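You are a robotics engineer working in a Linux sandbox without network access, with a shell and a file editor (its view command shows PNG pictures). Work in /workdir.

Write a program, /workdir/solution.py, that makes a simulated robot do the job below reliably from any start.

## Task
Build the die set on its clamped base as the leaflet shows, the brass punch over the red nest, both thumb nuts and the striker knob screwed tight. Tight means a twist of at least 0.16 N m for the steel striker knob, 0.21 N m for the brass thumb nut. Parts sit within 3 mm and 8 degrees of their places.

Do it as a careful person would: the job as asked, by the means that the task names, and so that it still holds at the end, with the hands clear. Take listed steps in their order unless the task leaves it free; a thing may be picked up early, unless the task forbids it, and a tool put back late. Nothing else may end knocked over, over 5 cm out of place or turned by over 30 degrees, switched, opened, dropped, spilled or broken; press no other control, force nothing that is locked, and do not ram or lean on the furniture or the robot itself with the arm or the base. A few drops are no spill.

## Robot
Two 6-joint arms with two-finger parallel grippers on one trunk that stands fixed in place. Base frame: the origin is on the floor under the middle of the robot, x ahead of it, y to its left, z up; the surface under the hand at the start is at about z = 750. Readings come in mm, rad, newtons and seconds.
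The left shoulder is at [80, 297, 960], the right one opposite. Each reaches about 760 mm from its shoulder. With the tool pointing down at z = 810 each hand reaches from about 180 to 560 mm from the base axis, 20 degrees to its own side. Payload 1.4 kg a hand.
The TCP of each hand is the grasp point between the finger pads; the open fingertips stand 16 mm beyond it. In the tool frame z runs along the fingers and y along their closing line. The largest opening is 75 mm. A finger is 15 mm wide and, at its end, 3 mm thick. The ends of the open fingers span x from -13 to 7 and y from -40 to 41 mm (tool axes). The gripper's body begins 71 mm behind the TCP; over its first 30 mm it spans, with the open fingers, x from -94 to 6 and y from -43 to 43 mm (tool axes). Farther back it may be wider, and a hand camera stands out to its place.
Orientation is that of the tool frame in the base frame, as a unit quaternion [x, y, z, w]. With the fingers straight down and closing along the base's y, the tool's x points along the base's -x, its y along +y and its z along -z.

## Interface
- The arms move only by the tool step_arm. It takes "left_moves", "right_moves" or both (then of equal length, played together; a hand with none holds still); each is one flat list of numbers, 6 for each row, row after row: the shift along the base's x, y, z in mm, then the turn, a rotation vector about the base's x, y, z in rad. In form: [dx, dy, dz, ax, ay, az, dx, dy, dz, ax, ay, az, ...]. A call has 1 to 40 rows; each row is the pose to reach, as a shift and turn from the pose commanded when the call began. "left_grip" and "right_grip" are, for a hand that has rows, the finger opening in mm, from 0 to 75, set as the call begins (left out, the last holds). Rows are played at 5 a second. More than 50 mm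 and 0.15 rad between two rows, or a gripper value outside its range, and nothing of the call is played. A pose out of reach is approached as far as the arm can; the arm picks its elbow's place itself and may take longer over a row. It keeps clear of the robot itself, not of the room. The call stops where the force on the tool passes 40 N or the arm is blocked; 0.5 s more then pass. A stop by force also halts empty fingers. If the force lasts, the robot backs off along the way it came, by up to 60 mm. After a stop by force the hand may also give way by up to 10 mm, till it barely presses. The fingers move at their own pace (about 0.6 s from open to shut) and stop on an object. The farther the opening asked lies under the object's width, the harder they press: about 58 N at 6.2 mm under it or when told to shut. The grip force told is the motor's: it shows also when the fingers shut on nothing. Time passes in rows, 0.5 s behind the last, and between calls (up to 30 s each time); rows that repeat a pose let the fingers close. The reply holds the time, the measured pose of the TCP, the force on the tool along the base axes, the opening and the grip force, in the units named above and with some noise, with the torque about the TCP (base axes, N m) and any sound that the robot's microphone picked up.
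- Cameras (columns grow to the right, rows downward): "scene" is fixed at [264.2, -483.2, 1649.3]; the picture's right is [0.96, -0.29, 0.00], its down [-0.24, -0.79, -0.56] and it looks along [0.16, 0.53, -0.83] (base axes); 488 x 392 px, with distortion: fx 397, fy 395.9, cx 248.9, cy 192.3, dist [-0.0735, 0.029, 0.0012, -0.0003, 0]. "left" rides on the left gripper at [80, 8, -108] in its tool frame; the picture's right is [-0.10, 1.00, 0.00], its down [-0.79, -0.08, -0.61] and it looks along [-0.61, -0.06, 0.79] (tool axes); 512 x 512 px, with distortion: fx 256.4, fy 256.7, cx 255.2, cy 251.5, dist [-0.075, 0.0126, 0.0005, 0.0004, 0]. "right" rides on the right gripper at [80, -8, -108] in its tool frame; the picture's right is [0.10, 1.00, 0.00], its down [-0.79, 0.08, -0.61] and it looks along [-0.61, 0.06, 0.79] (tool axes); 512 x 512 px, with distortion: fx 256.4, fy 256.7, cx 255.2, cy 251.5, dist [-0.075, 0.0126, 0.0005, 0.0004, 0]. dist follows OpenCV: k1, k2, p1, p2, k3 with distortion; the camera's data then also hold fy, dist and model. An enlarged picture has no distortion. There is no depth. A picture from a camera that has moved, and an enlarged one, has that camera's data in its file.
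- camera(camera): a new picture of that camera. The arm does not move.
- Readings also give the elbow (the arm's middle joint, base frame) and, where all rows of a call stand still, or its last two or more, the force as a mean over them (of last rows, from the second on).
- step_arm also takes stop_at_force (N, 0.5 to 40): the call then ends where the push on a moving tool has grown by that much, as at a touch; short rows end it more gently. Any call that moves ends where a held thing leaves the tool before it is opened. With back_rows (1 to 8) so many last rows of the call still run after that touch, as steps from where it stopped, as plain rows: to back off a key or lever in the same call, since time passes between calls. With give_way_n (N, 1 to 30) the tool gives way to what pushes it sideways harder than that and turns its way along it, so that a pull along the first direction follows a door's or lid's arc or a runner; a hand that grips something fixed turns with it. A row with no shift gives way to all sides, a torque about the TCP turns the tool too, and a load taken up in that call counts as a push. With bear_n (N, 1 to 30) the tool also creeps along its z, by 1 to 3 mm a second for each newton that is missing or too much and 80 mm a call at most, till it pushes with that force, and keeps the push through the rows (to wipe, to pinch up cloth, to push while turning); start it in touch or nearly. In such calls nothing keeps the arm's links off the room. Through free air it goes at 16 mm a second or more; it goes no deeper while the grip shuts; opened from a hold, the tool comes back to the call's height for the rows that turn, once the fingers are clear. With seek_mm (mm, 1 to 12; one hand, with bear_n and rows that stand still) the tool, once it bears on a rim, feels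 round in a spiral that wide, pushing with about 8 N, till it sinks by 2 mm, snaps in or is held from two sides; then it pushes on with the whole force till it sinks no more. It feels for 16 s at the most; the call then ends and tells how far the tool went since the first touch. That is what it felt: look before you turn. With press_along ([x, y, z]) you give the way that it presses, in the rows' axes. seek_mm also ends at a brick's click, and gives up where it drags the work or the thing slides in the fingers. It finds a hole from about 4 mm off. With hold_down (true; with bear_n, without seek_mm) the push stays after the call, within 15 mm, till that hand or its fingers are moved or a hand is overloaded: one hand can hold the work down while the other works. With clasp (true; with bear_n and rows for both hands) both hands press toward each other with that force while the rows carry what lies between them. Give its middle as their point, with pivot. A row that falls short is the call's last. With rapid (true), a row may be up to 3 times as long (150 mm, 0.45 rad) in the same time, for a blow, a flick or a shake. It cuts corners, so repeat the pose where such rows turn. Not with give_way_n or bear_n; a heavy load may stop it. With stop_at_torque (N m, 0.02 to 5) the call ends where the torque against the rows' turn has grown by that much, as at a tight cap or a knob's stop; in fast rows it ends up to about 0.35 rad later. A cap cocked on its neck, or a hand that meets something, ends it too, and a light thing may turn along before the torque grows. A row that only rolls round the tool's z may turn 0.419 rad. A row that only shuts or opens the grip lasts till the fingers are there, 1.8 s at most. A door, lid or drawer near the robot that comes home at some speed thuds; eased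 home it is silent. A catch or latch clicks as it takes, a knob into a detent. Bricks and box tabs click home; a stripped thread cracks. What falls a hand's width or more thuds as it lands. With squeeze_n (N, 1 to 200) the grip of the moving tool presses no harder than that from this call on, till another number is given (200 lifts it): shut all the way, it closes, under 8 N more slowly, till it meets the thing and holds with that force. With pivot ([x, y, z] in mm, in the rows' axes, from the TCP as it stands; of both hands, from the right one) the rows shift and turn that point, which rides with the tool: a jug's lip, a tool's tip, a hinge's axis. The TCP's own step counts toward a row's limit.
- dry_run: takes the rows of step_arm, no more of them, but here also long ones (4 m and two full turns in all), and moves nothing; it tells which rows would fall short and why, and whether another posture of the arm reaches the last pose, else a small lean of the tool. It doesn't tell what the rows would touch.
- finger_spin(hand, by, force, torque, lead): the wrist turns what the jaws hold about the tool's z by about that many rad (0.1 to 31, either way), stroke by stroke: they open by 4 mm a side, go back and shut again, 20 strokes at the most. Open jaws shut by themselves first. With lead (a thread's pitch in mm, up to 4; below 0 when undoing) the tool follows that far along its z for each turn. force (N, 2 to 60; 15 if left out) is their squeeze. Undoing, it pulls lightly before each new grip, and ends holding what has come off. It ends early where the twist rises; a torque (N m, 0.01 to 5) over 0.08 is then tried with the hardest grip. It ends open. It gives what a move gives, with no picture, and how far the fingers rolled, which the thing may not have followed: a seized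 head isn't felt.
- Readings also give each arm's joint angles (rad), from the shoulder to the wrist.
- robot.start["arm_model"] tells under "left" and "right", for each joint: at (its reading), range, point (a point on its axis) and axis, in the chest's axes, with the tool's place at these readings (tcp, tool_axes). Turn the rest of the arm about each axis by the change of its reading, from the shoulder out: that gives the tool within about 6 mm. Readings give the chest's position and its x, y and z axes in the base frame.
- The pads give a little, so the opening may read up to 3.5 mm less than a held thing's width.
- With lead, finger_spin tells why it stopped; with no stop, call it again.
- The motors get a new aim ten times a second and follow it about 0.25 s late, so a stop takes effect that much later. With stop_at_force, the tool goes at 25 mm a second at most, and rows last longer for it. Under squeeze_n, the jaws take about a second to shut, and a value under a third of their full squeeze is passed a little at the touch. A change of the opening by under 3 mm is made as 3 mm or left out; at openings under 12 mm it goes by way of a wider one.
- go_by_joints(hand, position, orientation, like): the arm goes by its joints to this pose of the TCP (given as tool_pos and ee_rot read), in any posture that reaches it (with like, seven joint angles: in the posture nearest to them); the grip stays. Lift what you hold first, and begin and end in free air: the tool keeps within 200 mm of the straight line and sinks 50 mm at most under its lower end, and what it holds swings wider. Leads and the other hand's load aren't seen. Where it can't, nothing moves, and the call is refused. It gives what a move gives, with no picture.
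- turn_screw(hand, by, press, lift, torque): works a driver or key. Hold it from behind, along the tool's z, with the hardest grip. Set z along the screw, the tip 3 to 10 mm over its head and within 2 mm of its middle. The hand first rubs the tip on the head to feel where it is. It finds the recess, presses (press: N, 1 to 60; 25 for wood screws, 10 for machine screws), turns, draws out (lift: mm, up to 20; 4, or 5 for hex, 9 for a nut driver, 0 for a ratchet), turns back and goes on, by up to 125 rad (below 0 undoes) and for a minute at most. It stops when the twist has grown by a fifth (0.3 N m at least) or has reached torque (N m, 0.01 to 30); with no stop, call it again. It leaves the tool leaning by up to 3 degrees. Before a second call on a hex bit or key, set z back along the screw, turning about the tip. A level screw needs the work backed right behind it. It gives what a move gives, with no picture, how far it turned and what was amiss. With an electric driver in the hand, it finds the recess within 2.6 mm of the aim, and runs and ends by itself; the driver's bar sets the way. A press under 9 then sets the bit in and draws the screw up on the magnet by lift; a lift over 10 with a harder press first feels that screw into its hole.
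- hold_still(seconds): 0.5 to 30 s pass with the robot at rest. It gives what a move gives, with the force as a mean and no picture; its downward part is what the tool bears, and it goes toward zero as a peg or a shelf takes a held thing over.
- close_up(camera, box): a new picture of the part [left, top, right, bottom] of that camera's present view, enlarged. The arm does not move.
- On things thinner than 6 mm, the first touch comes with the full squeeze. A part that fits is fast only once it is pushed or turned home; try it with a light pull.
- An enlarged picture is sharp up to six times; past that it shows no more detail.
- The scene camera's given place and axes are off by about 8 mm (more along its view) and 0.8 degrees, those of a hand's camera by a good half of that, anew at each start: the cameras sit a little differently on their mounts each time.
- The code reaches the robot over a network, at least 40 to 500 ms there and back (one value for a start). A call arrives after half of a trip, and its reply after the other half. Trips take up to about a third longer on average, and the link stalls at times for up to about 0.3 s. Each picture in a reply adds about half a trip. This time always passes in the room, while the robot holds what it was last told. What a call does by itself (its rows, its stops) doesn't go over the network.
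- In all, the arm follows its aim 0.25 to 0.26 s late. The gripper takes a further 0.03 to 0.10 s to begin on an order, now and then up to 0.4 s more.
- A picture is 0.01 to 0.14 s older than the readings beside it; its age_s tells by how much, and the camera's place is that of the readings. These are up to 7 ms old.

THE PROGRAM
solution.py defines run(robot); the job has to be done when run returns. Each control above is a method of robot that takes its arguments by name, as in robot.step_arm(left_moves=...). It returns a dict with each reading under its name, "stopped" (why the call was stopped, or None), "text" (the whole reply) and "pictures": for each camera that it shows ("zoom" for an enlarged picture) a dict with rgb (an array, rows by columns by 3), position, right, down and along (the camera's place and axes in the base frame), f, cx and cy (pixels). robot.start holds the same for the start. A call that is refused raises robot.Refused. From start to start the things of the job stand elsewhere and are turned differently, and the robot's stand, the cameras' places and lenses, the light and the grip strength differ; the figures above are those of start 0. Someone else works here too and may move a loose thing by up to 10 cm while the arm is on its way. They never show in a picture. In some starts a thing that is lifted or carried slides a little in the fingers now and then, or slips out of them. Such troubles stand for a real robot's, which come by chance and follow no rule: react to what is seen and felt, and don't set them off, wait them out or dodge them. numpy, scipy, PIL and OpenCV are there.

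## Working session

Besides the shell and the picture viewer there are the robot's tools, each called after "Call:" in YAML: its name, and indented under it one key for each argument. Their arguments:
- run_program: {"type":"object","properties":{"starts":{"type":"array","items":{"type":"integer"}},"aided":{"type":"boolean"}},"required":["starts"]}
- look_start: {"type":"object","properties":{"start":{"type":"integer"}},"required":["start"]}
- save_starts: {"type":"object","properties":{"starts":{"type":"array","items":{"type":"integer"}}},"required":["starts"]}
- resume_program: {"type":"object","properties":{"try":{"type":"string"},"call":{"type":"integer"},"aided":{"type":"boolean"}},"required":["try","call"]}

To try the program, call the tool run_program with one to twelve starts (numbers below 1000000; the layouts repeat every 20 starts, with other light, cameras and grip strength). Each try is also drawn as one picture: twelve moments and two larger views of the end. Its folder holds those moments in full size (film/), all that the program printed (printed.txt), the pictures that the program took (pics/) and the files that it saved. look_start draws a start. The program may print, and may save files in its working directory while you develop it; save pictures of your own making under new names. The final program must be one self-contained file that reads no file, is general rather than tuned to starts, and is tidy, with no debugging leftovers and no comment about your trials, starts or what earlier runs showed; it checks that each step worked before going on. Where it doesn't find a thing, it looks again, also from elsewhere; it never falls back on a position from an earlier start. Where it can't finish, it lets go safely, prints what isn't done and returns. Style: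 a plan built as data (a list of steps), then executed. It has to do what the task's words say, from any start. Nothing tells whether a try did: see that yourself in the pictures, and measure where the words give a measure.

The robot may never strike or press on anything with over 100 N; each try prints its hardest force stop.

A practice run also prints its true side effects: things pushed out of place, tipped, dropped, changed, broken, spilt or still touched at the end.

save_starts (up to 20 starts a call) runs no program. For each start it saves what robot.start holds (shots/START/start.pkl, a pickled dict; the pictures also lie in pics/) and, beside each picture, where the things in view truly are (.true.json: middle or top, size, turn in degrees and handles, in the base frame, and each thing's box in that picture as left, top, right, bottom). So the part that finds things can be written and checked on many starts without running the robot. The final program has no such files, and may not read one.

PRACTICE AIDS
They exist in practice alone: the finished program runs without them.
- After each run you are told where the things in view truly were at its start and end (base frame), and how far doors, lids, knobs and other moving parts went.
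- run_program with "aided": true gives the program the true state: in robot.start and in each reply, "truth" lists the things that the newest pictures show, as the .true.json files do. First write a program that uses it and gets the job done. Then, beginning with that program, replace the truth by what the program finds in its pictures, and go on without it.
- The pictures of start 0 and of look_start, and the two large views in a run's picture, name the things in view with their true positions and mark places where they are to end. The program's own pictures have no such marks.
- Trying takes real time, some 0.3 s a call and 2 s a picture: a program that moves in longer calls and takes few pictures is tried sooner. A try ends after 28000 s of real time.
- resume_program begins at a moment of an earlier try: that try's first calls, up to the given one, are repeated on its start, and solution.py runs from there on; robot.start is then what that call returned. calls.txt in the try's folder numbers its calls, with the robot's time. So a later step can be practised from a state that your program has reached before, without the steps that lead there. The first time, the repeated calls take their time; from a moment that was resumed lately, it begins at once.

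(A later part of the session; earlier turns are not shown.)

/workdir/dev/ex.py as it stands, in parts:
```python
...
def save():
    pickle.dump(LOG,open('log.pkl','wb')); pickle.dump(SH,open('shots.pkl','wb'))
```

View /workdir/runs/036_start323/film.png

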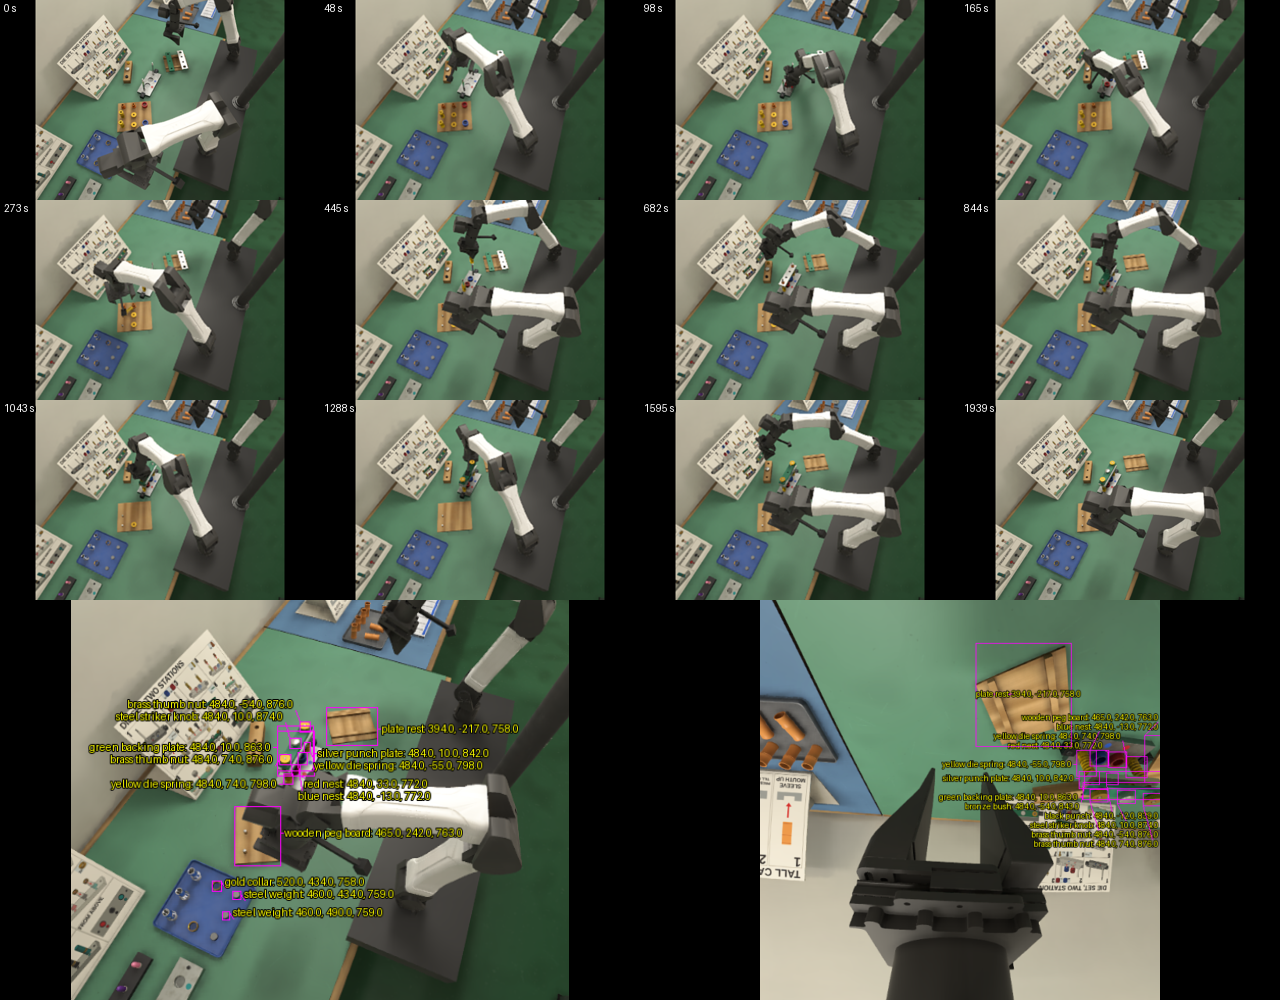

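```bash
cd /workdir && tail -30 runs/036_start323/calls.txt | cut -c1-260; echo; cat runs/036_start323/printed.txt; grep -n "torque" solution.py | head -30
```

```text
786 1869.4 s step_arm
787 1870.2 s step_arm
788 1877.0 s step_arm
789 1877.1 s close_up
790 1878.8 s step_arm
791 1880.2 s step_arm
792 1889.2 s step_arm
793 1890.2 s step_arm
794 1897.0 s step_arm
795 1898.5 s step_arm
796 1907.1 s step_arm
797 1908.2 s step_arm
798 1915.0 s step_arm
799 1916.2 s step_arm
800 1917.7 s step_arm
801 1918.7 s step_arm
802 1920.0 s step_arm
803 1921.0 s step_arm
804 1922.3 s step_arm
805 1923.1 s step_arm
806 1924.3 s step_arm
807 1925.4 s step_arm
808 1928.2 s step_arm
809 1929.0 s step_arm
810 1930.8 s step_arm
811 1932.8 s step_arm
812 1932.9 s close_up
813 1933.2 s close_up
814 1934.7 s step_arm
815 1939.3 s step_arm

second spring on its post: the second spring slipped out of the fingers
second spring on its post: the second spring isn't where it was
second thumb nut on its post: the second nut slipped out of the fingers
The die set is built.
1828:def tighten(job, name, seat, torque):
1829:    """Turn a part down stroke by stroke till it stops, and then takes well over `torque` twice running."""
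1857:        rate, limit = (10, 1.7 * torque) if stops else (30 if height < 1.5 else 45, torque)
1858:        through = swing_round(arm, axis(), hold(tilt), start, low, rate, PITCH, stop_at_torque=limit)
```

Call:
run_program:
  starts: [324,325,326,327,328,329,330,331]

```text
start 324: the program ran to its end; ended at 1679 s after 718 calls; force stops 0; side effects: none; picture: runs/037_start324/film.png
truly, at the start (base frame, mm): silver punch plate middle [395.0, -223.0, 772.0], turned -101.0 degrees; green backing plate middle [478.0, -239.0, 771.0], turned -101.0 degrees; red nest middle [373.0, 212.0, 771.0], turned -110.0 degrees; yellow die spring middle [529.0, 276.0, 789.0], turned -110.0 degrees; bronze bush middle [487.0, 168.0, 774.0], turned -110.0 degrees; brass punch middle [608.0, 3.0, 775.0], turned -94.0 degrees; blue nest middle [412.0, 318.0, 771.0], turned -110.0 degrees; yellow die spring middle [509.0, 222.0, 789.0], turned -110.0 degrees; bronze bush middle [430.0, 189.0, 774.0], turned -110.0 degrees; black punch middle [615.0, 113.0, 775.0], turned -94.0 degrees; steel striker knob middle [612.0, 58.0, 789.0], turned -94.0 degrees; brass thumb nut middle [471.0, 298.0, 766.0], turned -110.0 degrees; brass thumb nut middle [450.0, 244.0, 766.0], turned -110.0 degrees; plate rest middle [439.0, -231.0, 758.0], turned -101.0 degrees; wooden peg board middle [449.0, 244.0, 763.0], turned -110.0 degrees; steel weight middle [460.0, 434.0, 759.0], turned -90.0 degrees
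truly, at the end (base frame, mm): silver punch plate middle [484.0, 10.0, 842.0], turned -90.0 degrees; green backing plate middle [484.0, 10.0, 863.0], turned -90.0 degrees; red nest middle [484.0, 33.0, 772.0], turned -20.0 degrees; yellow die spring middle [483.0, 74.0, 798.0], turned -160.0 degrees; bronze bush middle [484.0, -54.0, 843.0], turned -160.0 degrees; brass punch middle [484.0, 33.0, 839.0], turned -120.0 degrees; blue nest middle [484.0, -13.0, 772.0], turned -171.0 degrees; yellow die spring middle [484.0, -54.0, 798.0], turned -139.0 degrees; bronze bush middle [484.0, 74.0, 843.0], turned -180.0 degrees; black punch middle [484.0, -13.0, 839.0], turned -171.0 degrees; steel striker knob middle [484.0, 10.0, 874.0], turned -55.0 degrees; brass thumb nut middle [484.0, -54.0, 876.0], turned -144.0 degrees; brass thumb nut middle [484.0, 74.0, 876.0], turned -95.0 degrees; steel weight middle [460.0, 434.0, 759.0], turned -90.0 degrees; wooden peg board middle [449.0, 244.0, 763.0], turned -110.0 degrees; plate rest middle [439.0, -231.0, 758.0], turned -101.0 degrees
The die set is built.

start 325: the program ran to its end; ended at 1762 s after 805 calls; force stops 0; side effects: none; picture: runs/037_start325/film.png
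truly, at the start (base frame, mm): silver punch plate middle [482.0, -190.0, 772.0], turned -95.0 degrees; green backing plate middle [567.0, -197.0, 771.0], turned -95.0 degrees; red nest middle [385.0, 231.0, 771.0], turned -99.0 degrees; yellow die spring middle [525.0, 325.0, 789.0], turned -99.0 degrees; bronze bush middle [506.0, 211.0, 774.0], turned -99.0 degrees; brass punch middle [647.0, -56.0, 775.0], turned -74.0 degrees; blue nest middle [402.0, 342.0, 771.0], turned -99.0 degrees; yellow die spring middle [516.0, 268.0, 789.0], turned -99.0 degrees; bronze bush middle [446.0, 220.0, 774.0], turned -99.0 degrees; black punch middle [617.0, 49.0, 775.0], turned -74.0 degrees; steel striker knob middle [632.0, -3.0, 789.0], turned -74.0 degrees; brass thumb nut middle [464.0, 334.0, 766.0], turned -99.0 degrees; brass thumb nut middle [455.0, 277.0, 766.0], turned -99.0 degrees; plate rest middle [527.0, -194.0, 758.0], turned -95.0 degrees; wooden peg board middle [453.0, 277.0, 763.0], turned -99.0 degrees; steel weight middle [460.0, 434.0, 759.0], turned -90.0 degrees
truly, at the end (base frame, mm): silver punch plate middle [484.0, 10.0, 842.0], turned -90.0 degrees; green backing plate middle [484.0, 11.0, 863.0], turned -90.0 degrees; red nest middle [484.0, 33.0, 772.0], turned 10.0 degrees; yellow die spring middle [484.0, 74.0, 798.0], turned -100.0 degrees; bronze bush middle [484.0, -54.0, 843.0], turned -101.0 degrees; brass punch middle [483.0, 34.0, 839.0], turned -121.0 degrees; blue nest middle [485.0, -13.0, 772.0], turned -100.0 degrees; yellow die spring middle [484.0, -54.0, 798.0], turned -110.0 degrees; bronze bush middle [484.0, 74.0, 843.0], turned -111.0 degrees; black punch middle [483.0, -13.0, 839.0], turned -129.0 degrees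; steel striker knob middle [484.0, 11.0, 874.0], turned -96.0 degrees; brass thumb nut middle [484.0, -54.0, 876.0], turned -85.0 degrees; brass thumb nut middle [484.0, 74.0, 876.0], turned -51.0 degrees; steel weight middle [460.0, 434.0, 759.0], turned -90.0 degrees; wooden peg board middle [453.0, 277.0, 763.0], turned -99.0 degrees; steel weight middle [460.0, 490.0, 759.0], turned -90.0 degrees
The die set is built.

start 326: the program ran to its end; ended at 1915 s after 749 calls; force stops 0; side effects: none; picture: runs/037_start326/film.png
truly, at the start (base frame, mm): silver punch plate middle [403.0, -181.0, 772.0], turned -116.0 degrees; green backing plate middle [480.0, -218.0, 771.0], turned -116.0 degrees; red nest middle [379.0, 182.0, 771.0], turned -83.0 degrees; yellow die spring middle [487.0, 311.0, 789.0], turned -83.0 degrees; bronze bush middle [500.0, 196.0, 774.0], turned -83.0 degrees; brass punch middle [598.0, -134.0, 775.0], turned -101.0 degrees; blue nest middle [365.0, 293.0, 771.0], turned -83.0 degrees; yellow die spring middle [495.0, 254.0, 789.0], turned -83.0 degrees; bronze bush middle [441.0, 188.0, 774.0], turned -83.0 degrees; black punch middle [618.0, -26.0, 775.0], turned -101.0 degrees; steel striker knob middle [608.0, -80.0, 789.0], turned -101.0 degrees; brass thumb nut middle [426.0, 303.0, 766.0], turned -83.0 degrees; brass thumb nut middle [433.0, 246.0, 766.0], turned -83.0 degrees; plate rest middle [444.0, -200.0, 758.0], turned -116.0 degrees; wooden peg board middle [431.0, 245.0, 763.0], turned -83.0 degrees; punch block middle [608.0, -80.0, 767.0], turned -101.0 degrees
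truly, at the end (base frame, mm): silver punch plate middle [484.0, 10.0, 842.0], turned -90.0 degrees; green backing plate middle [484.0, 10.0, 863.0], turned -90.0 degrees; red nest middle [485.0, 33.0, 772.0], turned 41.0 degrees; yellow die spring middle [484.0, 73.0, 798.0], turned -80.0 degrees; bronze bush middle [484.0, -54.0, 843.0], turned -101.0 degrees; brass punch middle [484.0, 33.0, 839.0], turned -140.0 degrees; blue nest middle [485.0, -13.0, 772.0], turned -110.0 degrees; yellow die spring middle [484.0, -54.0, 798.0], turned -61.0 degrees; bronze bush middle [484.0, 74.0, 843.0], turned -99.0 degrees; black punch middle [485.0, -13.0, 839.0], turned -169.0 degrees; steel striker knob middle [484.0, 10.0, 874.0], turned -60.0 degrees; brass thumb nut middle [484.0, -54.0, 876.0], turned -95.0 degrees; brass thumb nut middle [484.0, 74.0, 876.0], turned -34.0 degrees; wooden peg board middle [431.0, 245.0, 763.0], turned -83.0 degrees; steel weight middle [460.0, 434.0, 759.0], turned -90.0 degrees; plate rest middle [444.0, -200.0, 758.0], turned -116.0 degrees
The die set is built.

start 327: the program ran to its end; ended at 2155 s after 776 calls; force stops 0; side effects: none; picture: runs/037_start327/film.png
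truly, at the start (base frame, mm): silver punch plate middle [495.0, -230.0, 772.0], turned -126.0 degrees; green backing plate middle [563.0, -280.0, 771.0], turned -126.0 degrees; red nest middle [459.0, 169.0, 771.0], turned -69.0 degrees; yellow die spring middle [534.0, 320.0, 789.0], turned -69.0 degrees; bronze bush middle [574.0, 211.0, 774.0], turned -69.0 degrees; brass punch middle [592.0, -26.0, 775.0], turned -79.0 degrees; blue nest middle [419.0, 274.0, 771.0], turned -69.0 degrees; yellow die spring middle [555.0, 266.0, 789.0], turned -69.0 degrees; bronze bush middle [518.0, 189.0, 774.0], turned -69.0 degrees; black punch middle [570.0, 81.0, 775.0], turned -79.0 degrees; steel striker knob middle [581.0, 28.0, 789.0], turned -79.0 degrees; brass thumb nut middle [476.0, 298.0, 766.0], turned -69.0 degrees; brass thumb nut middle [497.0, 244.0, 766.0], turned -69.0 degrees; plate rest middle [531.0, -256.0, 758.0], turned -126.0 degrees; wooden peg board middle [495.0, 243.0, 763.0], turned -69.0 degrees; steel weight middle [460.0, 434.0, 759.0], turned -90.0 degrees
truly, at the end (base frame, mm): silver punch plate middle [484.0, 10.0, 842.0], turned -90.0 degrees; green backing plate middle [484.0, 11.0, 863.0], turned -90.0 degrees; red nest middle [484.0, 33.0, 772.0], turned -101.0 degrees; yellow die spring middle [484.0, 74.0, 798.0], turned -162.0 degrees; bronze bush middle [484.0, -54.0, 843.0], turned -70.0 degrees; brass punch middle [485.0, 34.0, 839.0], turned -151.0 degrees; blue nest middle [485.0, -13.0, 772.0], turned -130.0 degrees; yellow die spring middle [484.0, -55.0, 798.0], turned -120.0 degrees; bronze bush middle [484.0, 74.0, 843.0], turned -129.0 degrees; black punch middle [484.0, -13.0, 839.0], turned -107.0 degrees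; steel striker knob middle [484.0, 11.0, 874.0], turned -66.0 degrees; brass thumb nut middle [484.0, -54.0, 876.0], turned -126.0 degrees; brass thumb nut middle [484.0, 74.0, 876.0], turned -46.0 degrees; steel weight middle [460.0, 434.0, 759.0], turned -90.0 degrees; steel weight middle [460.0, 490.0, 759.0], turned -90.0 degrees; wooden peg board middle [495.0, 243.0, 763.0], turned -69.0 degrees
black punch over the blue nest: the black punch slipped out of the fingers
The die set is built.

start 328: the program ran to its end; ended at 1942 s after 756 calls; force stops 0; side effects: none; picture: runs/037_start328/film.png
truly, at the start (base frame, mm): silver punch plate middle [489.0, -196.0, 772.0], turned -88.0 degrees; green backing plate middle [574.0, -193.0, 771.0], turned -88.0 degrees; red nest middle [369.0, 204.0, 771.0], turned -107.0 degrees; yellow die spring middle [521.0, 277.0, 789.0], turned -107.0 degrees; bronze bush middle [485.0, 166.0, 774.0], turned -107.0 degrees; brass punch middle [665.0, -51.0, 775.0], turned -61.0 degrees; blue nest middle [402.0, 311.0, 771.0], turned -107.0 degrees; yellow die spring middle [504.0, 221.0, 789.0], turned -107.0 degrees; bronze bush middle [428.0, 184.0, 774.0], turned -107.0 degrees; black punch middle [612.0, 45.0, 775.0], turned -61.0 degrees; steel striker knob middle [639.0, -3.0, 789.0], turned -61.0 degrees; brass thumb nut middle [462.0, 295.0, 766.0], turned -107.0 degrees; brass thumb nut middle [445.0, 239.0, 766.0], turned -107.0 degrees; plate rest middle [534.0, -194.0, 758.0], turned -88.0 degrees; wooden peg board middle [443.0, 240.0, 763.0], turned -107.0 degrees; steel weight middle [460.0, 434.0, 759.0], turned -90.0 degrees
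truly, at the end (base frame, mm): silver punch plate middle [484.0, 9.0, 842.0], turned -90.0 degrees; green backing plate middle [484.0, 9.0, 863.0], turned -90.0 degrees; red nest middle [484.0, 33.0, 772.0], turned -100.0 degrees; yellow die spring middle [483.0, 74.0, 798.0], turned -170.0 degrees; bronze bush middle [484.0, -54.0, 843.0], turned -161.0 degrees; brass punch middle [483.0, 32.0, 839.0], turned -110.0 degrees; blue nest middle [484.0, -13.0, 772.0], turned 161.0 degrees; yellow die spring middle [483.0, -54.0, 798.0], turned -142.0 degrees; bronze bush middle [484.0, 74.0, 843.0], turned -179.0 degrees; steel striker knob middle [484.0, 9.0, 874.0], turned -17.0 degrees; brass thumb nut middle [484.0, -54.0, 876.0], turned -161.0 degrees; brass thumb nut middle [484.0, 74.0, 876.0], turned -95.0 degrees; wooden peg board middle [443.0, 240.0, 763.0], turned -107.0 degrees; steel weight middle [460.0, 434.0, 759.0], turned -90.0 degrees; steel weight middle [460.0, 490.0, 759.0], turned -90.0 degrees; gold collar middle [520.0, 434.0, 758.0], turned -90.0 degrees
black punch over the blue nest: the black punch slipped out of the fingers
The die set is built.

start 329: the program ran to its end; ended at 1725 s after 744 calls; force stops 0; side effects: none; picture: runs/037_start329/film.png
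truly, at the start (base frame, mm): silver punch plate middle [340.0, -248.0, 772.0], turned -107.0 degrees; green backing plate middle [421.0, -273.0, 771.0], turned -107.0 degrees; red nest middle [418.0, 206.0, 771.0], turned -118.0 degrees; yellow die spring middle [581.0, 248.0, 789.0], turned -118.0 degrees; bronze bush middle [525.0, 147.0, 774.0], turned -118.0 degrees; brass punch middle [573.0, -154.0, 775.0], turned -93.0 degrees; blue nest middle [471.0, 305.0, 771.0], turned -118.0 degrees; yellow die spring middle [554.0, 197.0, 789.0], turned -118.0 degrees; bronze bush middle [472.0, 175.0, 774.0], turned -118.0 degrees; black punch middle [579.0, -45.0, 775.0], turned -93.0 degrees; steel striker knob middle [576.0, -99.0, 789.0], turned -93.0 degrees; brass thumb nut middle [527.0, 278.0, 766.0], turned -118.0 degrees; brass thumb nut middle [499.0, 227.0, 766.0], turned -118.0 degrees; plate rest middle [383.0, -261.0, 758.0], turned -107.0 degrees; punch block middle [576.0, -99.0, 767.0], turned -93.0 degrees; steel weight middle [460.0, 490.0, 759.0], turned -90.0 degrees
truly, at the end (base frame, mm): silver punch plate middle [484.0, 10.0, 842.0], turned -90.0 degrees; green backing plate middle [484.0, 10.0, 863.0], turned -90.0 degrees; red nest middle [484.0, 32.0, 772.0], turned -20.0 degrees; yellow die spring middle [484.0, 74.0, 798.0], turned -170.0 degrees; bronze bush middle [484.0, -54.0, 843.0], turned -130.0 degrees; brass punch middle [484.0, 32.0, 839.0], turned -69.0 degrees; blue nest middle [484.0, -13.0, 772.0], turned 111.0 degrees; yellow die spring middle [484.0, -54.0, 798.0], turned -160.0 degrees; bronze bush middle [484.0, 74.0, 843.0], turned -150.0 degrees; black punch middle [483.0, -13.0, 839.0], turned -169.0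 degrees; steel striker knob middle [484.0, 10.0, 874.0], turned -12.0 degrees; brass thumb nut middle [484.0, -54.0, 876.0], turned -160.0 degrees; brass thumb nut middle [484.0, 74.0, 876.0], turned -142.0 degrees; plate rest middle [383.0, -261.0, 758.0], turned -107.0 degrees; steel weight middle [460.0, 434.0, 759.0], turned -90.0 degrees; steel weight middle [460.0, 490.0, 759.0], turned -90.0 degrees
first thumb nut on its post: the first nut isn't where it was
The die set is built.

start 330: the program ran to its end; ended at 1949 s after 792 calls; force stops 0; side effects: none; picture: runs/037_start330/film.png
truly, at the start (base frame, mm): silver punch plate middle [479.0, -294.0, 772.0], turned -56.0 degrees; green backing plate middle [549.0, -246.0, 771.0], turned -56.0 degrees; red nest middle [398.0, 216.0, 771.0], turned -102.0 degrees; yellow die spring middle [542.0, 303.0, 789.0], turned -102.0 degrees; bronze bush middle [517.0, 189.0, 774.0], turned -102.0 degrees; brass punch middle [665.0, -69.0, 775.0], turned -59.0 degrees; blue nest middle [420.0, 326.0, 771.0], turned -102.0 degrees; yellow die spring middle [530.0, 246.0, 789.0], turned -102.0 degrees; bronze bush middle [458.0, 201.0, 774.0], turned -102.0 degrees; black punch middle [609.0, 26.0, 775.0], turned -59.0 degrees; steel striker knob middle [637.0, -21.0, 789.0], turned -59.0 degrees; brass thumb nut middle [481.0, 315.0, 766.0], turned -102.0 degrees; brass thumb nut middle [470.0, 258.0, 766.0], turned -102.0 degrees; wooden peg board middle [468.0, 259.0, 763.0], turned -102.0 degrees; steel weight middle [460.0, 434.0, 759.0], turned -90.0 degrees; gold collar middle [520.0, 434.0, 758.0], turned -90.0 degrees
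truly, at the end (base frame, mm): silver punch plate middle [485.0, 9.0, 842.0], turned 90.0 degrees; green backing plate middle [484.0, 9.0, 863.0], turned 90.0 degrees; red nest middle [484.0, 33.0, 772.0], turned 10.0 degrees; yellow die spring middle [484.0, 74.0, 798.0], turned -120.0 degrees; bronze bush middle [484.0, -54.0, 843.0], turned -139.0 degrees; brass punch middle [484.0, 32.0, 839.0], turned -113.0 degrees; blue nest middle [484.0, -13.0, 772.0], turned -150.0 degrees; yellow die spring middle [484.0, -54.0, 798.0], turned -100.0 degrees; bronze bush middle [484.0, 74.0, 843.0], turned -137.0 degrees; black punch middle [485.0, -14.0, 839.0], turned -100.0 degrees; steel striker knob middle [484.0, 9.0, 874.0], turned -81.0 degrees; brass thumb nut middle [484.0, -54.0, 876.0], turned -94.0 degrees; brass thumb nut middle [484.0, 74.0, 876.0], turned -65.0 degrees; steel weight middle [460.0, 434.0, 759.0], turned -90.0 degrees; wooden peg board middle [468.0, 259.0, 763.0], turned -102.0 degrees; steel weight middle [460.0, 490.0, 759.0], turned -90.0 degrees
second bush on its spring: the second bush isn't where it was
brass punch over the red nest: the brass punch slipped out of the fingers
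The die set is built.

start 331: the program ran to its end; ended at 1734 s after 766 calls; force stops 0; side effects: none; picture: runs/037_start331/film.png
truly, at the start (base frame, mm): silver punch plate middle [406.0, -270.0, 772.0], turned -88.0 degrees; green backing plate middle [491.0, -268.0, 771.0], turned -88.0 degrees; red nest middle [407.0, 229.0, 771.0], turned -105.0 degrees; yellow die spring middle [556.0, 307.0, 789.0], turned -105.0 degrees; bronze bush middle [524.0, 196.0, 774.0], turned -105.0 degrees; brass punch middle [605.0, -70.0, 775.0], turned -125.0 degrees; blue nest middle [435.0, 337.0, 771.0], turned -105.0 degrees; yellow die spring middle [541.0, 251.0, 789.0], turned -105.0 degrees; bronze bush middle [466.0, 211.0, 774.0], turned -105.0 degrees; black punch middle [668.0, 20.0, 775.0], turned -125.0 degrees; steel striker knob middle [637.0, -25.0, 789.0], turned -125.0 degrees; brass thumb nut middle [496.0, 323.0, 766.0], turned -105.0 degrees; brass thumb nut middle [481.0, 267.0, 766.0], turned -105.0 degrees; plate rest middle [451.0, -269.0, 758.0], turned -88.0 degrees; wooden peg board middle [479.0, 268.0, 763.0], turned -105.0 degrees; steel weight middle [460.0, 434.0, 759.0], turned -90.0 degrees
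truly, at the end (base frame, mm): silver punch plate middle [483.0, 9.0, 842.0], turned -90.0 degrees; green backing plate middle [484.0, 10.0, 863.0], turned -90.0 degrees; red nest middle [484.0, 33.0, 772.0], turned -39.0 degrees; yellow die spring middle [484.0, 74.0, 798.0], turned -128.0 degrees; bronze bush middle [484.0, -54.0, 843.0], turned -140.0 degrees; brass punch middle [484.0, 32.0, 839.0], turned -179.0 degrees; blue nest middle [484.0, -13.0, 772.0], turned -150.0 degrees; yellow die spring middle [484.0, -54.0, 798.0], turned -150.0 degrees; bronze bush middle [484.0, 74.0, 843.0], turned -150.0 degrees; black punch middle [484.0, -14.0, 839.0], turned -179.0 degrees; steel striker knob middle [484.0, 10.0, 874.0], turned -150.0 degrees; brass thumb nut middle [484.0, -54.0, 876.0], turned -135.0 degrees; brass thumb nut middle [484.0, 74.0, 876.0], turned -87.0 degrees; plate rest middle [451.0, -269.0, 758.0], turned -88.0 degrees; steel weight middle [460.0, 434.0, 759.0], turned -90.0 degrees; wooden peg board middle [479.0, 268.0, 763.0], turned -105.0 degrees
The die set is built.
```

```bash
cd /workdir && sed -n 1,140p solution.py; ls . dev runs/037_start330/film runs/037_start328/film; ls runs/037_start328/pics | tail -20
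```

```text
"""Builds the die set on its clamped base.

The hand cameras find each thing by fitting its edges. A Kalman filter keeps the things' poses
together with the arms' joint offsets. The job is the list PLAN at the end of the file.
"""
import functools
import itertools
from collections import namedtuple

import cv2
import numpy as np
from scipy.spatial import ConvexHull
from scipy.spatial.transform import Rotation

# ---------------------------------------------------------------- frames

UP = np.array([0.0, 0.0, 1.0])
norm = np.linalg.norm


def unit(v):
    return np.asarray(v, float) / max(norm(v), 1e-9)


def turn(vector):
    return Rotation.from_rotvec(np.asarray(vector, float)).as_matrix()


def turn_of(R):
    return Rotation.from_matrix(R).as_rotvec()


def frame(p=(0, 0, 0), R=None):
    T = np.eye(4)
    T[:3, 3] = p
    if R is not None:
        T[:3, :3] = R
    return T


def flat(x, y, z, yaw=0.0):
    """An upright frame; yaw in degrees."""
    return frame((x, y, z), turn(UP * np.radians(yaw)))


def inv(T):
    return frame(-T[:3, :3].T @ T[:3, 3], T[:3, :3].T)


def apply(T, P):
    return np.asarray(P, float) @ T[:3, :3].T + T[:3, 3]


def about(point, vector):
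    """The motion that turns by a rotation vector about a point."""
    R = turn(vector)
    return frame(point - R @ point, R)


def shifted(T, d):
    return frame(T[:3, 3] + d, T[:3, :3])


def between(A, B, s):
    w = turn_of(B[:3, :3] @ A[:3, :3].T)
    return frame(A[:3, 3] + s * (B[:3, 3] - A[:3, 3]), turn(s * w) @ A[:3, :3])


def gap(A, B):
    """Distance in mm and angle in degrees between two frames."""
    return norm(A[:3, 3] - B[:3, 3]), np.degrees(norm(turn_of(A[:3, :3] @ B[:3, :3].T)))


def yaw_of(T):
    return np.degrees(np.arctan2(T[1, 0], T[0, 0]))


def lean_of(T):
    return np.degrees(np.arccos(np.clip(T[2, 2], -1, 1)))


def wrap(degrees, period=360.0):
    return (degrees + period / 2) % period - period / 2


def swing(a, b):
    """The least rotation vector that takes direction a to direction b."""
    c = np.cross(a, b)
    return unit(c) * np.arctan2(norm(c), np.dot(a, b))


def tool_axes(heading, tilt, bank=0.0):
    """Tool pointing down, its camera looking toward `heading`, the fingers tilted that way."""
    return Rotation.from_euler("ZXY", [heading, bank, -tilt], degrees=True).as_matrix() @ np.diag([-1.0, 1, -1])


def carry(T):
    """The matrix that takes twists from a frame to its parent."""
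    R = T[:3, :3]
    return np.block([[R, np.cross(T[:3, 3], R.T).T], [np.zeros((3, 3)), R]])


def screws(twists):
    """The motions that twists (rows: shift, then turn) lead to."""
    v, w = np.atleast_2d(twists)[:, :3], np.atleast_2d(twists)[:, 3:]
    angle = np.maximum(norm(w, axis=1, keepdims=True), 1e-4)
    across = np.cross(w, v)
    T = np.tile(np.eye(4), (len(v), 1, 1))
    T[:, :3, :3] = turn(w)
    T[:, :3, 3] = v + across * (1 - np.cos(angle)) / angle ** 2
    T[:, :3, 3] += np.cross(w, across) * (angle - np.sin(angle)) / angle ** 3
    return T


def moved(X, twist):
    return screws(twist)[0] @ X


def twist_of(T):
    w = turn_of(T[:3, :3])
    return np.r_[np.linalg.solve(screws(np.c_[np.eye(3), [w, w, w]])[:, :3, 3].T, T[:3, 3]), w]


def modes(T, shift, angle):
    """Doubt about a frame: twists (columns) for shifts in mm and turns in degrees along its axes."""
    return carry(T) * np.r_[np.broadcast_to(shift, 3), np.radians(np.broadcast_to(angle, 3))]


# ---------------------------------------------------------------- shapes


class Solid:
    """A convex body given by its corners."""

    def __init__(self, corners):
        self.corners = np.asarray(corners, float)
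        planes = ConvexHull(self.corners).equations
        self.planes = planes[np.unique(planes.round(4), axis=0, return_index=True)[1]]
        self.half = np.ptp(self.corners, axis=0) / 2
        self.middle = self.corners.min(0) + self.half
.:
dev
pics
runs
shots
solution.py
src
start0
tmp

dev:
__pycache__
build.py
bundle.py
calls.py
core.py
dbg.py
e1.py
e10.py
e11.py
e2.py
e20.py
e21.py
e22.py
e3.py
e4.py
e5.py
e6.py
e7.py
e8.py
e9.py
ed.py
ex.py
kin.py
lg.sh
mock.py
mockall.sh
off.py
plot.py
safe1.py
safe2.py
safe3.py
show.py
sol_dev.py
stats.py
t1.py
t10.py
t11.py
t12.py
t13.py
t14.py
t15.py
t16.py
t17.py
t18.py
t19.py
t19b.py
t2.py
t20.py
t21.py
t22.py
t23.py
t24.py
t25.py
t26.py
t27.py
t28.py
t29.py
t3.py
t30.py
t31.py
t32.py
t33.py
t34.py
t35.py
t36.py
t37.py
t38.py
t39.py
t4.py
t40.py
t41.py
t42.py
t43.py
t44.py
t45.py
t46.py
t47.py
t5.py
t50.py
t51.py
t52.py
t53.py
t54.py
t55.py
t56.py
t57.py
t6.py
t7.py
t8.py
t9.py

runs/037_start328/film:
00_0s.png
01_57s.png
02_115s.png
03_188s.png
04_307s.png
05_472s.png
06_655s.png
07_855s.png
08_1072s.png
09_1331s.png
10_1649s.png
11_1942s.png

runs/037_start330/film:
00_0s.png
01_49s.png
02_107s.png
03_170s.png
04_268s.png
05_425s.png
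06_692s.png
07_852s.png
08_1053s.png
09_1306s.png
10_1613s.png
11_1949s.png
723_zoom.json
723_zoom.png
733_zoom.json
733_zoom.png
734_zoom.json
734_zoom.png
736_zoom.json
736_zoom.png
737_zoom.json
737_zoom.png
741_zoom.json
741_zoom.png
769_zoom.json
769_zoom.png
796_zoom.json
796_zoom.png
820_zoom.json
820_zoom.png
821_zoom.json
821_zoom.png
```

View /workdir/runs/037_start330/film.png

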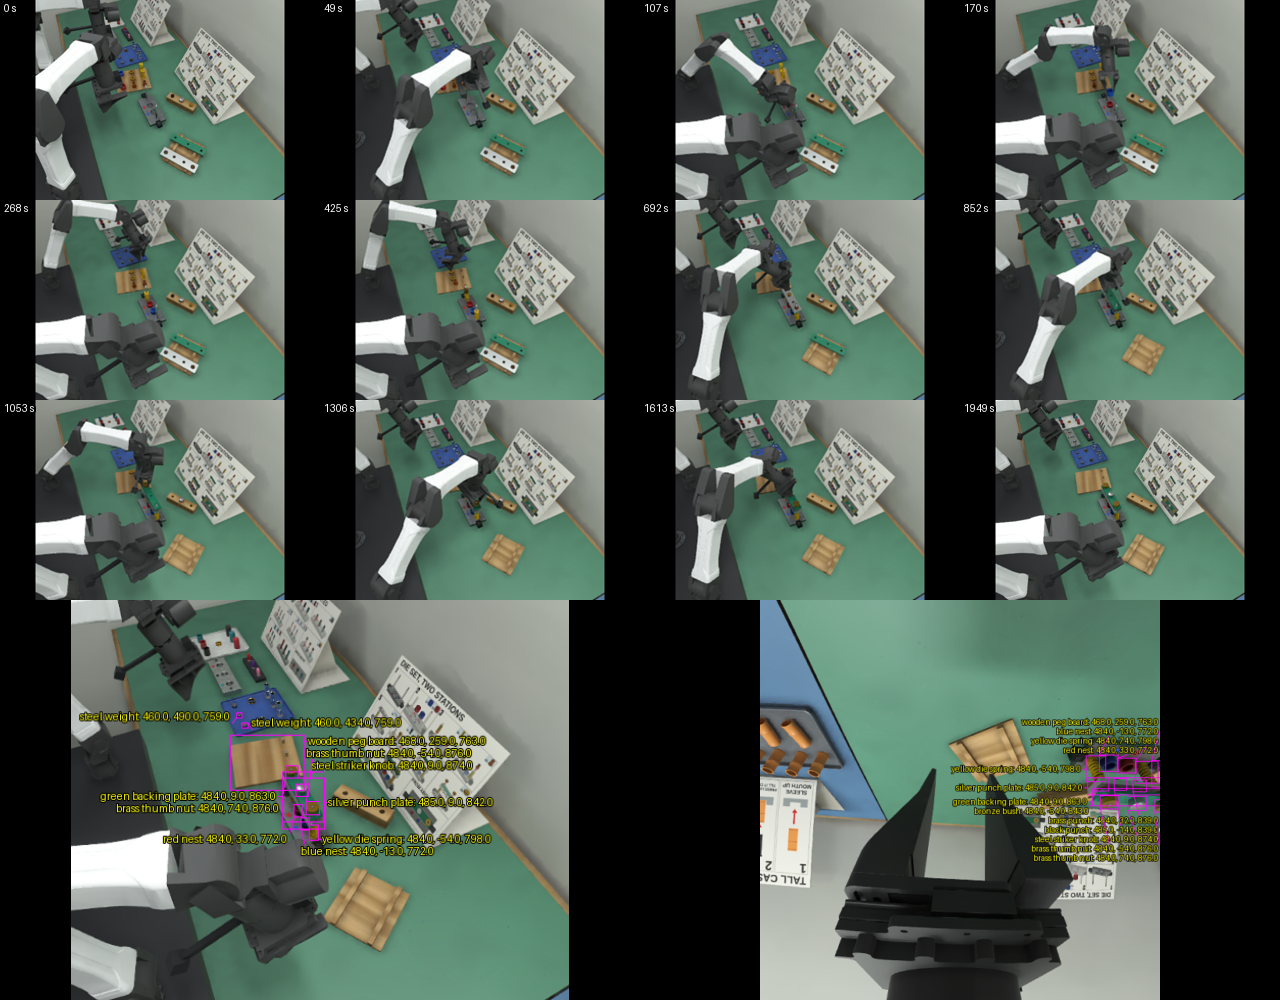

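View /workdir/runs/037_start328/film.png

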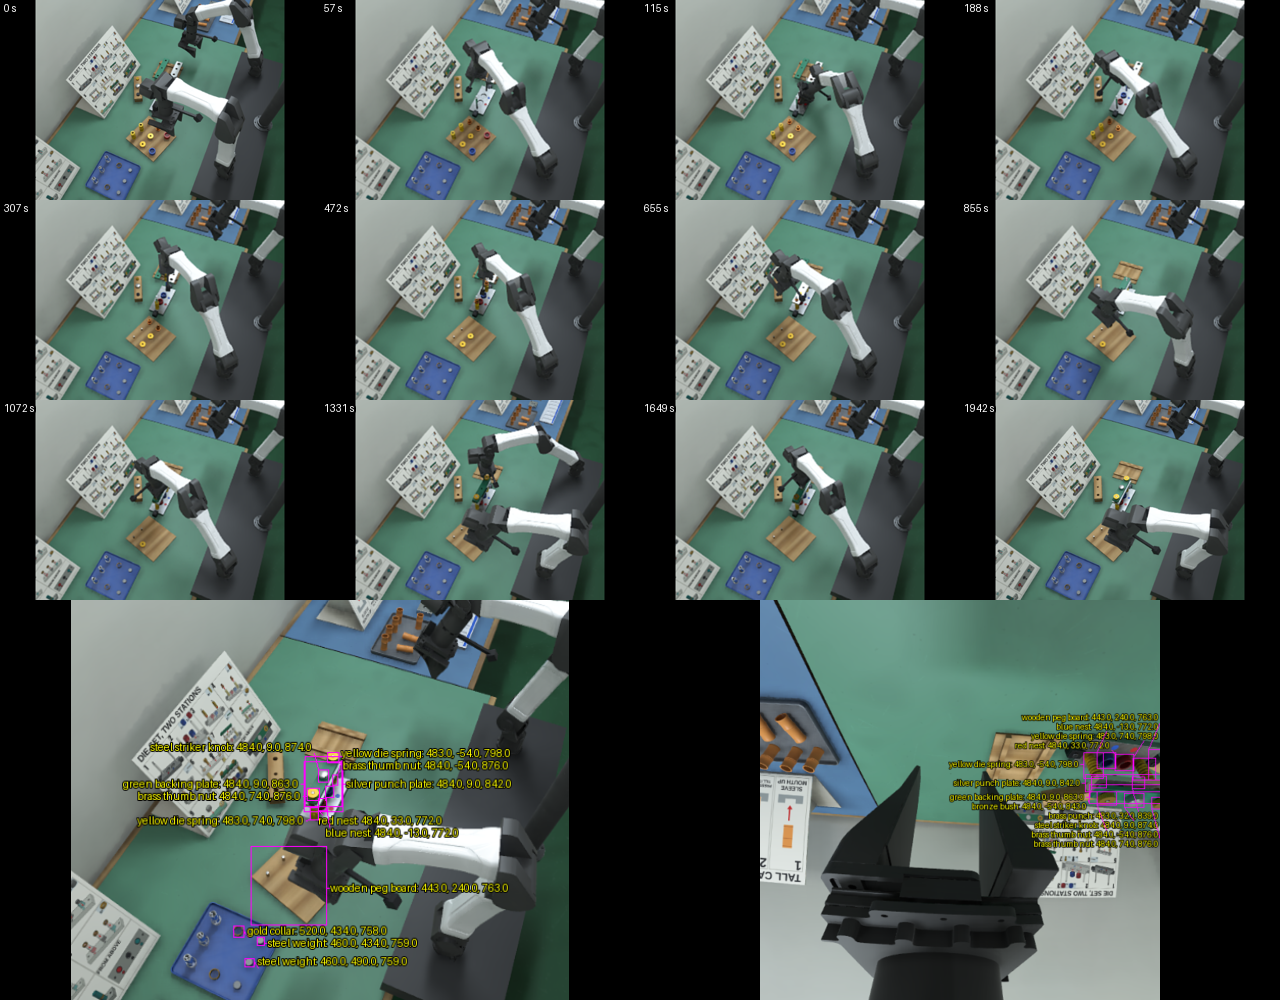

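```bash
cd /workdir && ls tmp | grep -i -E "leaf|lf" ; ls runs/037_start330/pics | tail -8; grep -n -i -E "silver|green|half.?turn|either way|symmetr" solution.py | head -50
python3 - <<'E'
from PIL import Image
import glob
ims=[]
for r in ('037_start328','037_start330'):
    f=sorted(glob.glob(f'/workdir/runs/{r}/pics/*_zoom.png'),key=lambda s:int(s.split('/')[-1].split('_')[0]))
    ims+= [Image.open(x).convert('RGB').resize((640,640)) for x in f[-2:]]
    print(f[-2:], Image.open(f[-1]).size)
W=Image.new('RGB',(1280,1280))
for i,m in enumerate(ims): W.paste(m,((i%2)*640,(i//2)*640))
W.save('/workdir/tmp/end_328_330.png')
E
```

```text
806_zoom.json
806_zoom.png
833_zoom.json
833_zoom.png
857_zoom.json
857_zoom.png
858_zoom.json
858_zoom.png
307:COLOURS = {"table": [(-0.22, 0.08), (-0.4, 0.14)], "green": [(-0.7, 0.2)], "grey": [(0.0, 0.0)], "wood": [(0.2, 0.3)],
337:        """For each pixel, the logarithms of red over green and of green over blue."""
635:    silver = make_plate("silver plate", "grey", 40, 12, [(-64, 9.33), (64, 9.33), (-23, 6.34), (23, 6.34)])
636:    green = make_plate("green plate", "green", 34, 10, [(-64, 5.43), (64, 5.43), (0, 4.29)])
649:        (silver, rest, (0, -45, 16)),
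650:        (green, rest, (0, 40, 16)),
1889:    Step("silver plate on the bushes", put_in, ("silver plate", Seat(0, 86, (48, 22)))),
1892:    Step("green plate on the posts", put_in, ("green plate", Seat(0, 108, (26, 8)))),
1897:    Step("striker knob in the green plate", start_thread, ("knob", KNOB)),
['/workdir/runs/037_start328/pics/820_zoom.png', '/workdir/runs/037_start328/pics/821_zoom.png'] (512, 512)
['/workdir/runs/037_start330/pics/857_zoom.png', '/workdir/runs/037_start330/pics/858_zoom.png'] (512, 512)
```

View /workdir/tmp/end_328_330.png

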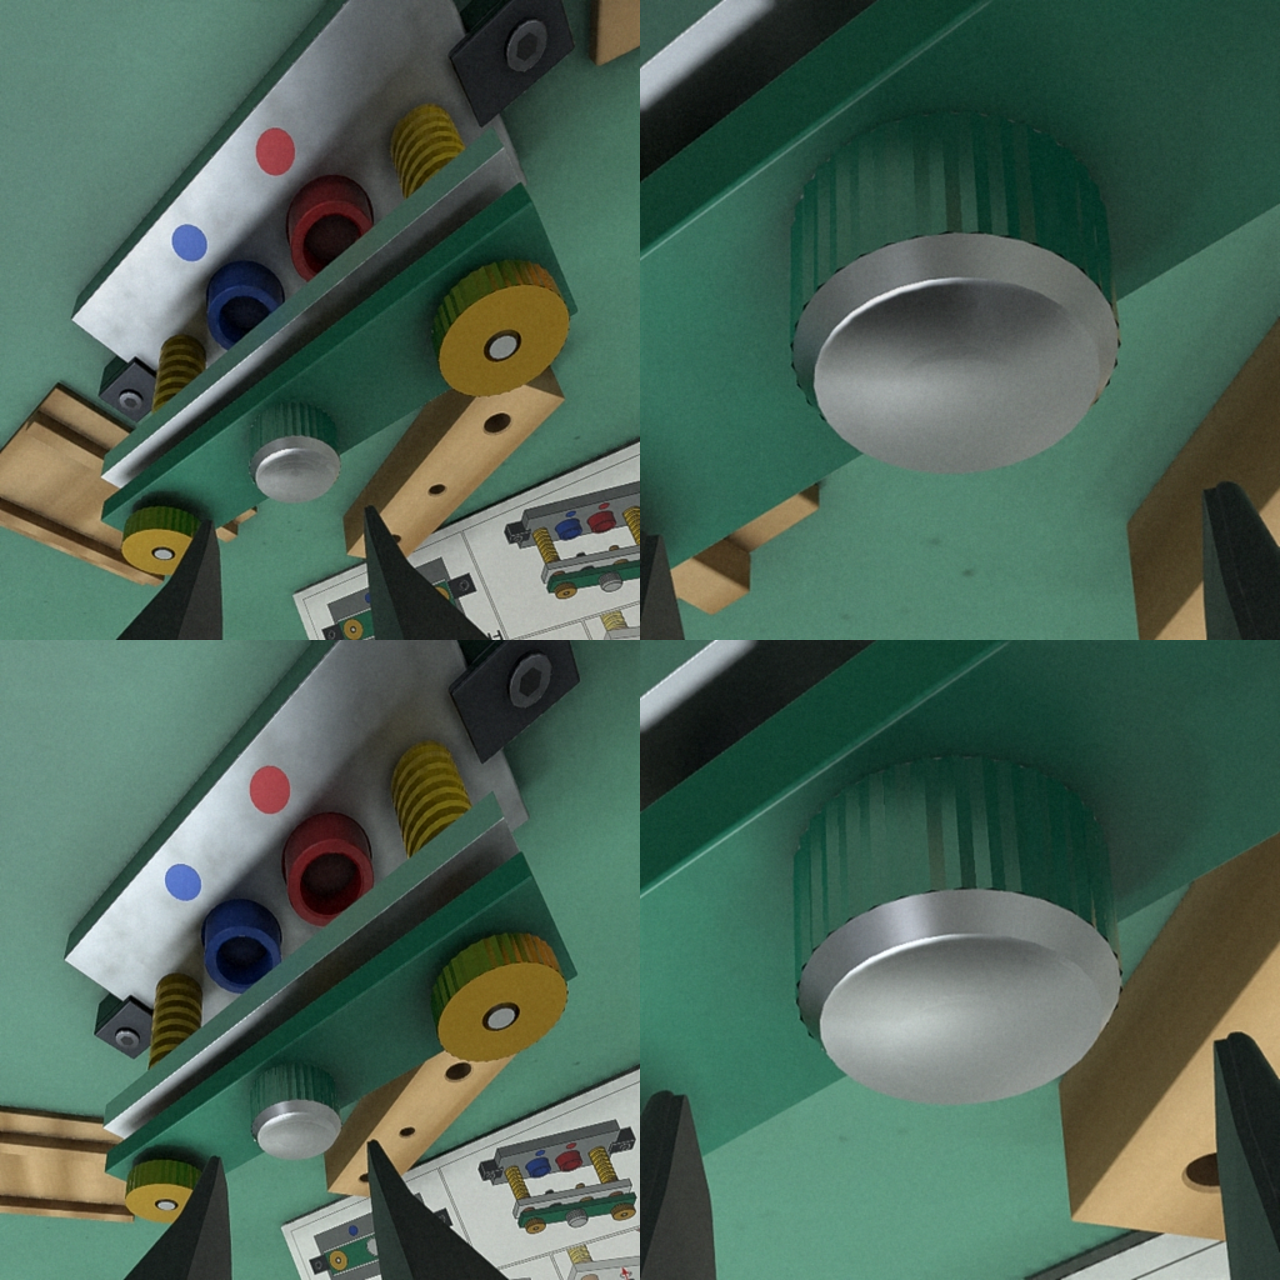

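```bash
cd /workdir && python3 - <<'E'
from PIL import Image, ImageDraw
import glob,re
for r,(t0,t1) in (('037_start328',(780,900)),('037_start330',(560,860))):
    calls=[l.split() for l in open(f'/workdir/runs/{r}/calls.txt') if l[0].isdigit()]
    pics=sorted(glob.glob(f'/workdir/runs/{r}/pics/*_zoom.png'),key=lambda s:int(s.split('/')[-1].split('_')[0]))
    cu=[c for c in calls if c[3]=='close_up']
    print(r,len(pics),len(cu))
    sel=[(p,float(c[1])) for p,c in zip(pics,cu) if t0<=float(c[1])<=t1]
    print(len(sel))
    step=max(1,len(sel)//20+ (1 if len(sel)%20 else 0))
    sel=sel[::step][:20]
    W=Image.new('RGB',(1500,1200))
    for i,(p,t) in enumerate(sel):
        m=Image.open(p).convert('RGB').resize((300,300)); ImageDraw.Draw(m).text((4,4),f"{p.split('/')[-1]} {t:.0f}s",fill=(255,255,0))
        W.paste(m,((i%5)*300,(i//5)*300))
    W.save(f'/workdir/tmp/sheet_{r}.png')
E
ls tmp | head -100 | tr '\n' ' '; ls pics | head -20
```

```text
037_start328 191 191
18
037_start330 195 195
41
D.pkl M.pkl a.png a.txt arm.pkl b.png b.txt baseX.pkl end_328_330.png knob.png m.png m1.png m1.txt m2.txt mock mounts.pkl nut.png scenes0.png scenes1.png sheet_037_start328.png sheet_037_start330.png src_before_stack src_before_tidy src_v1 
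```

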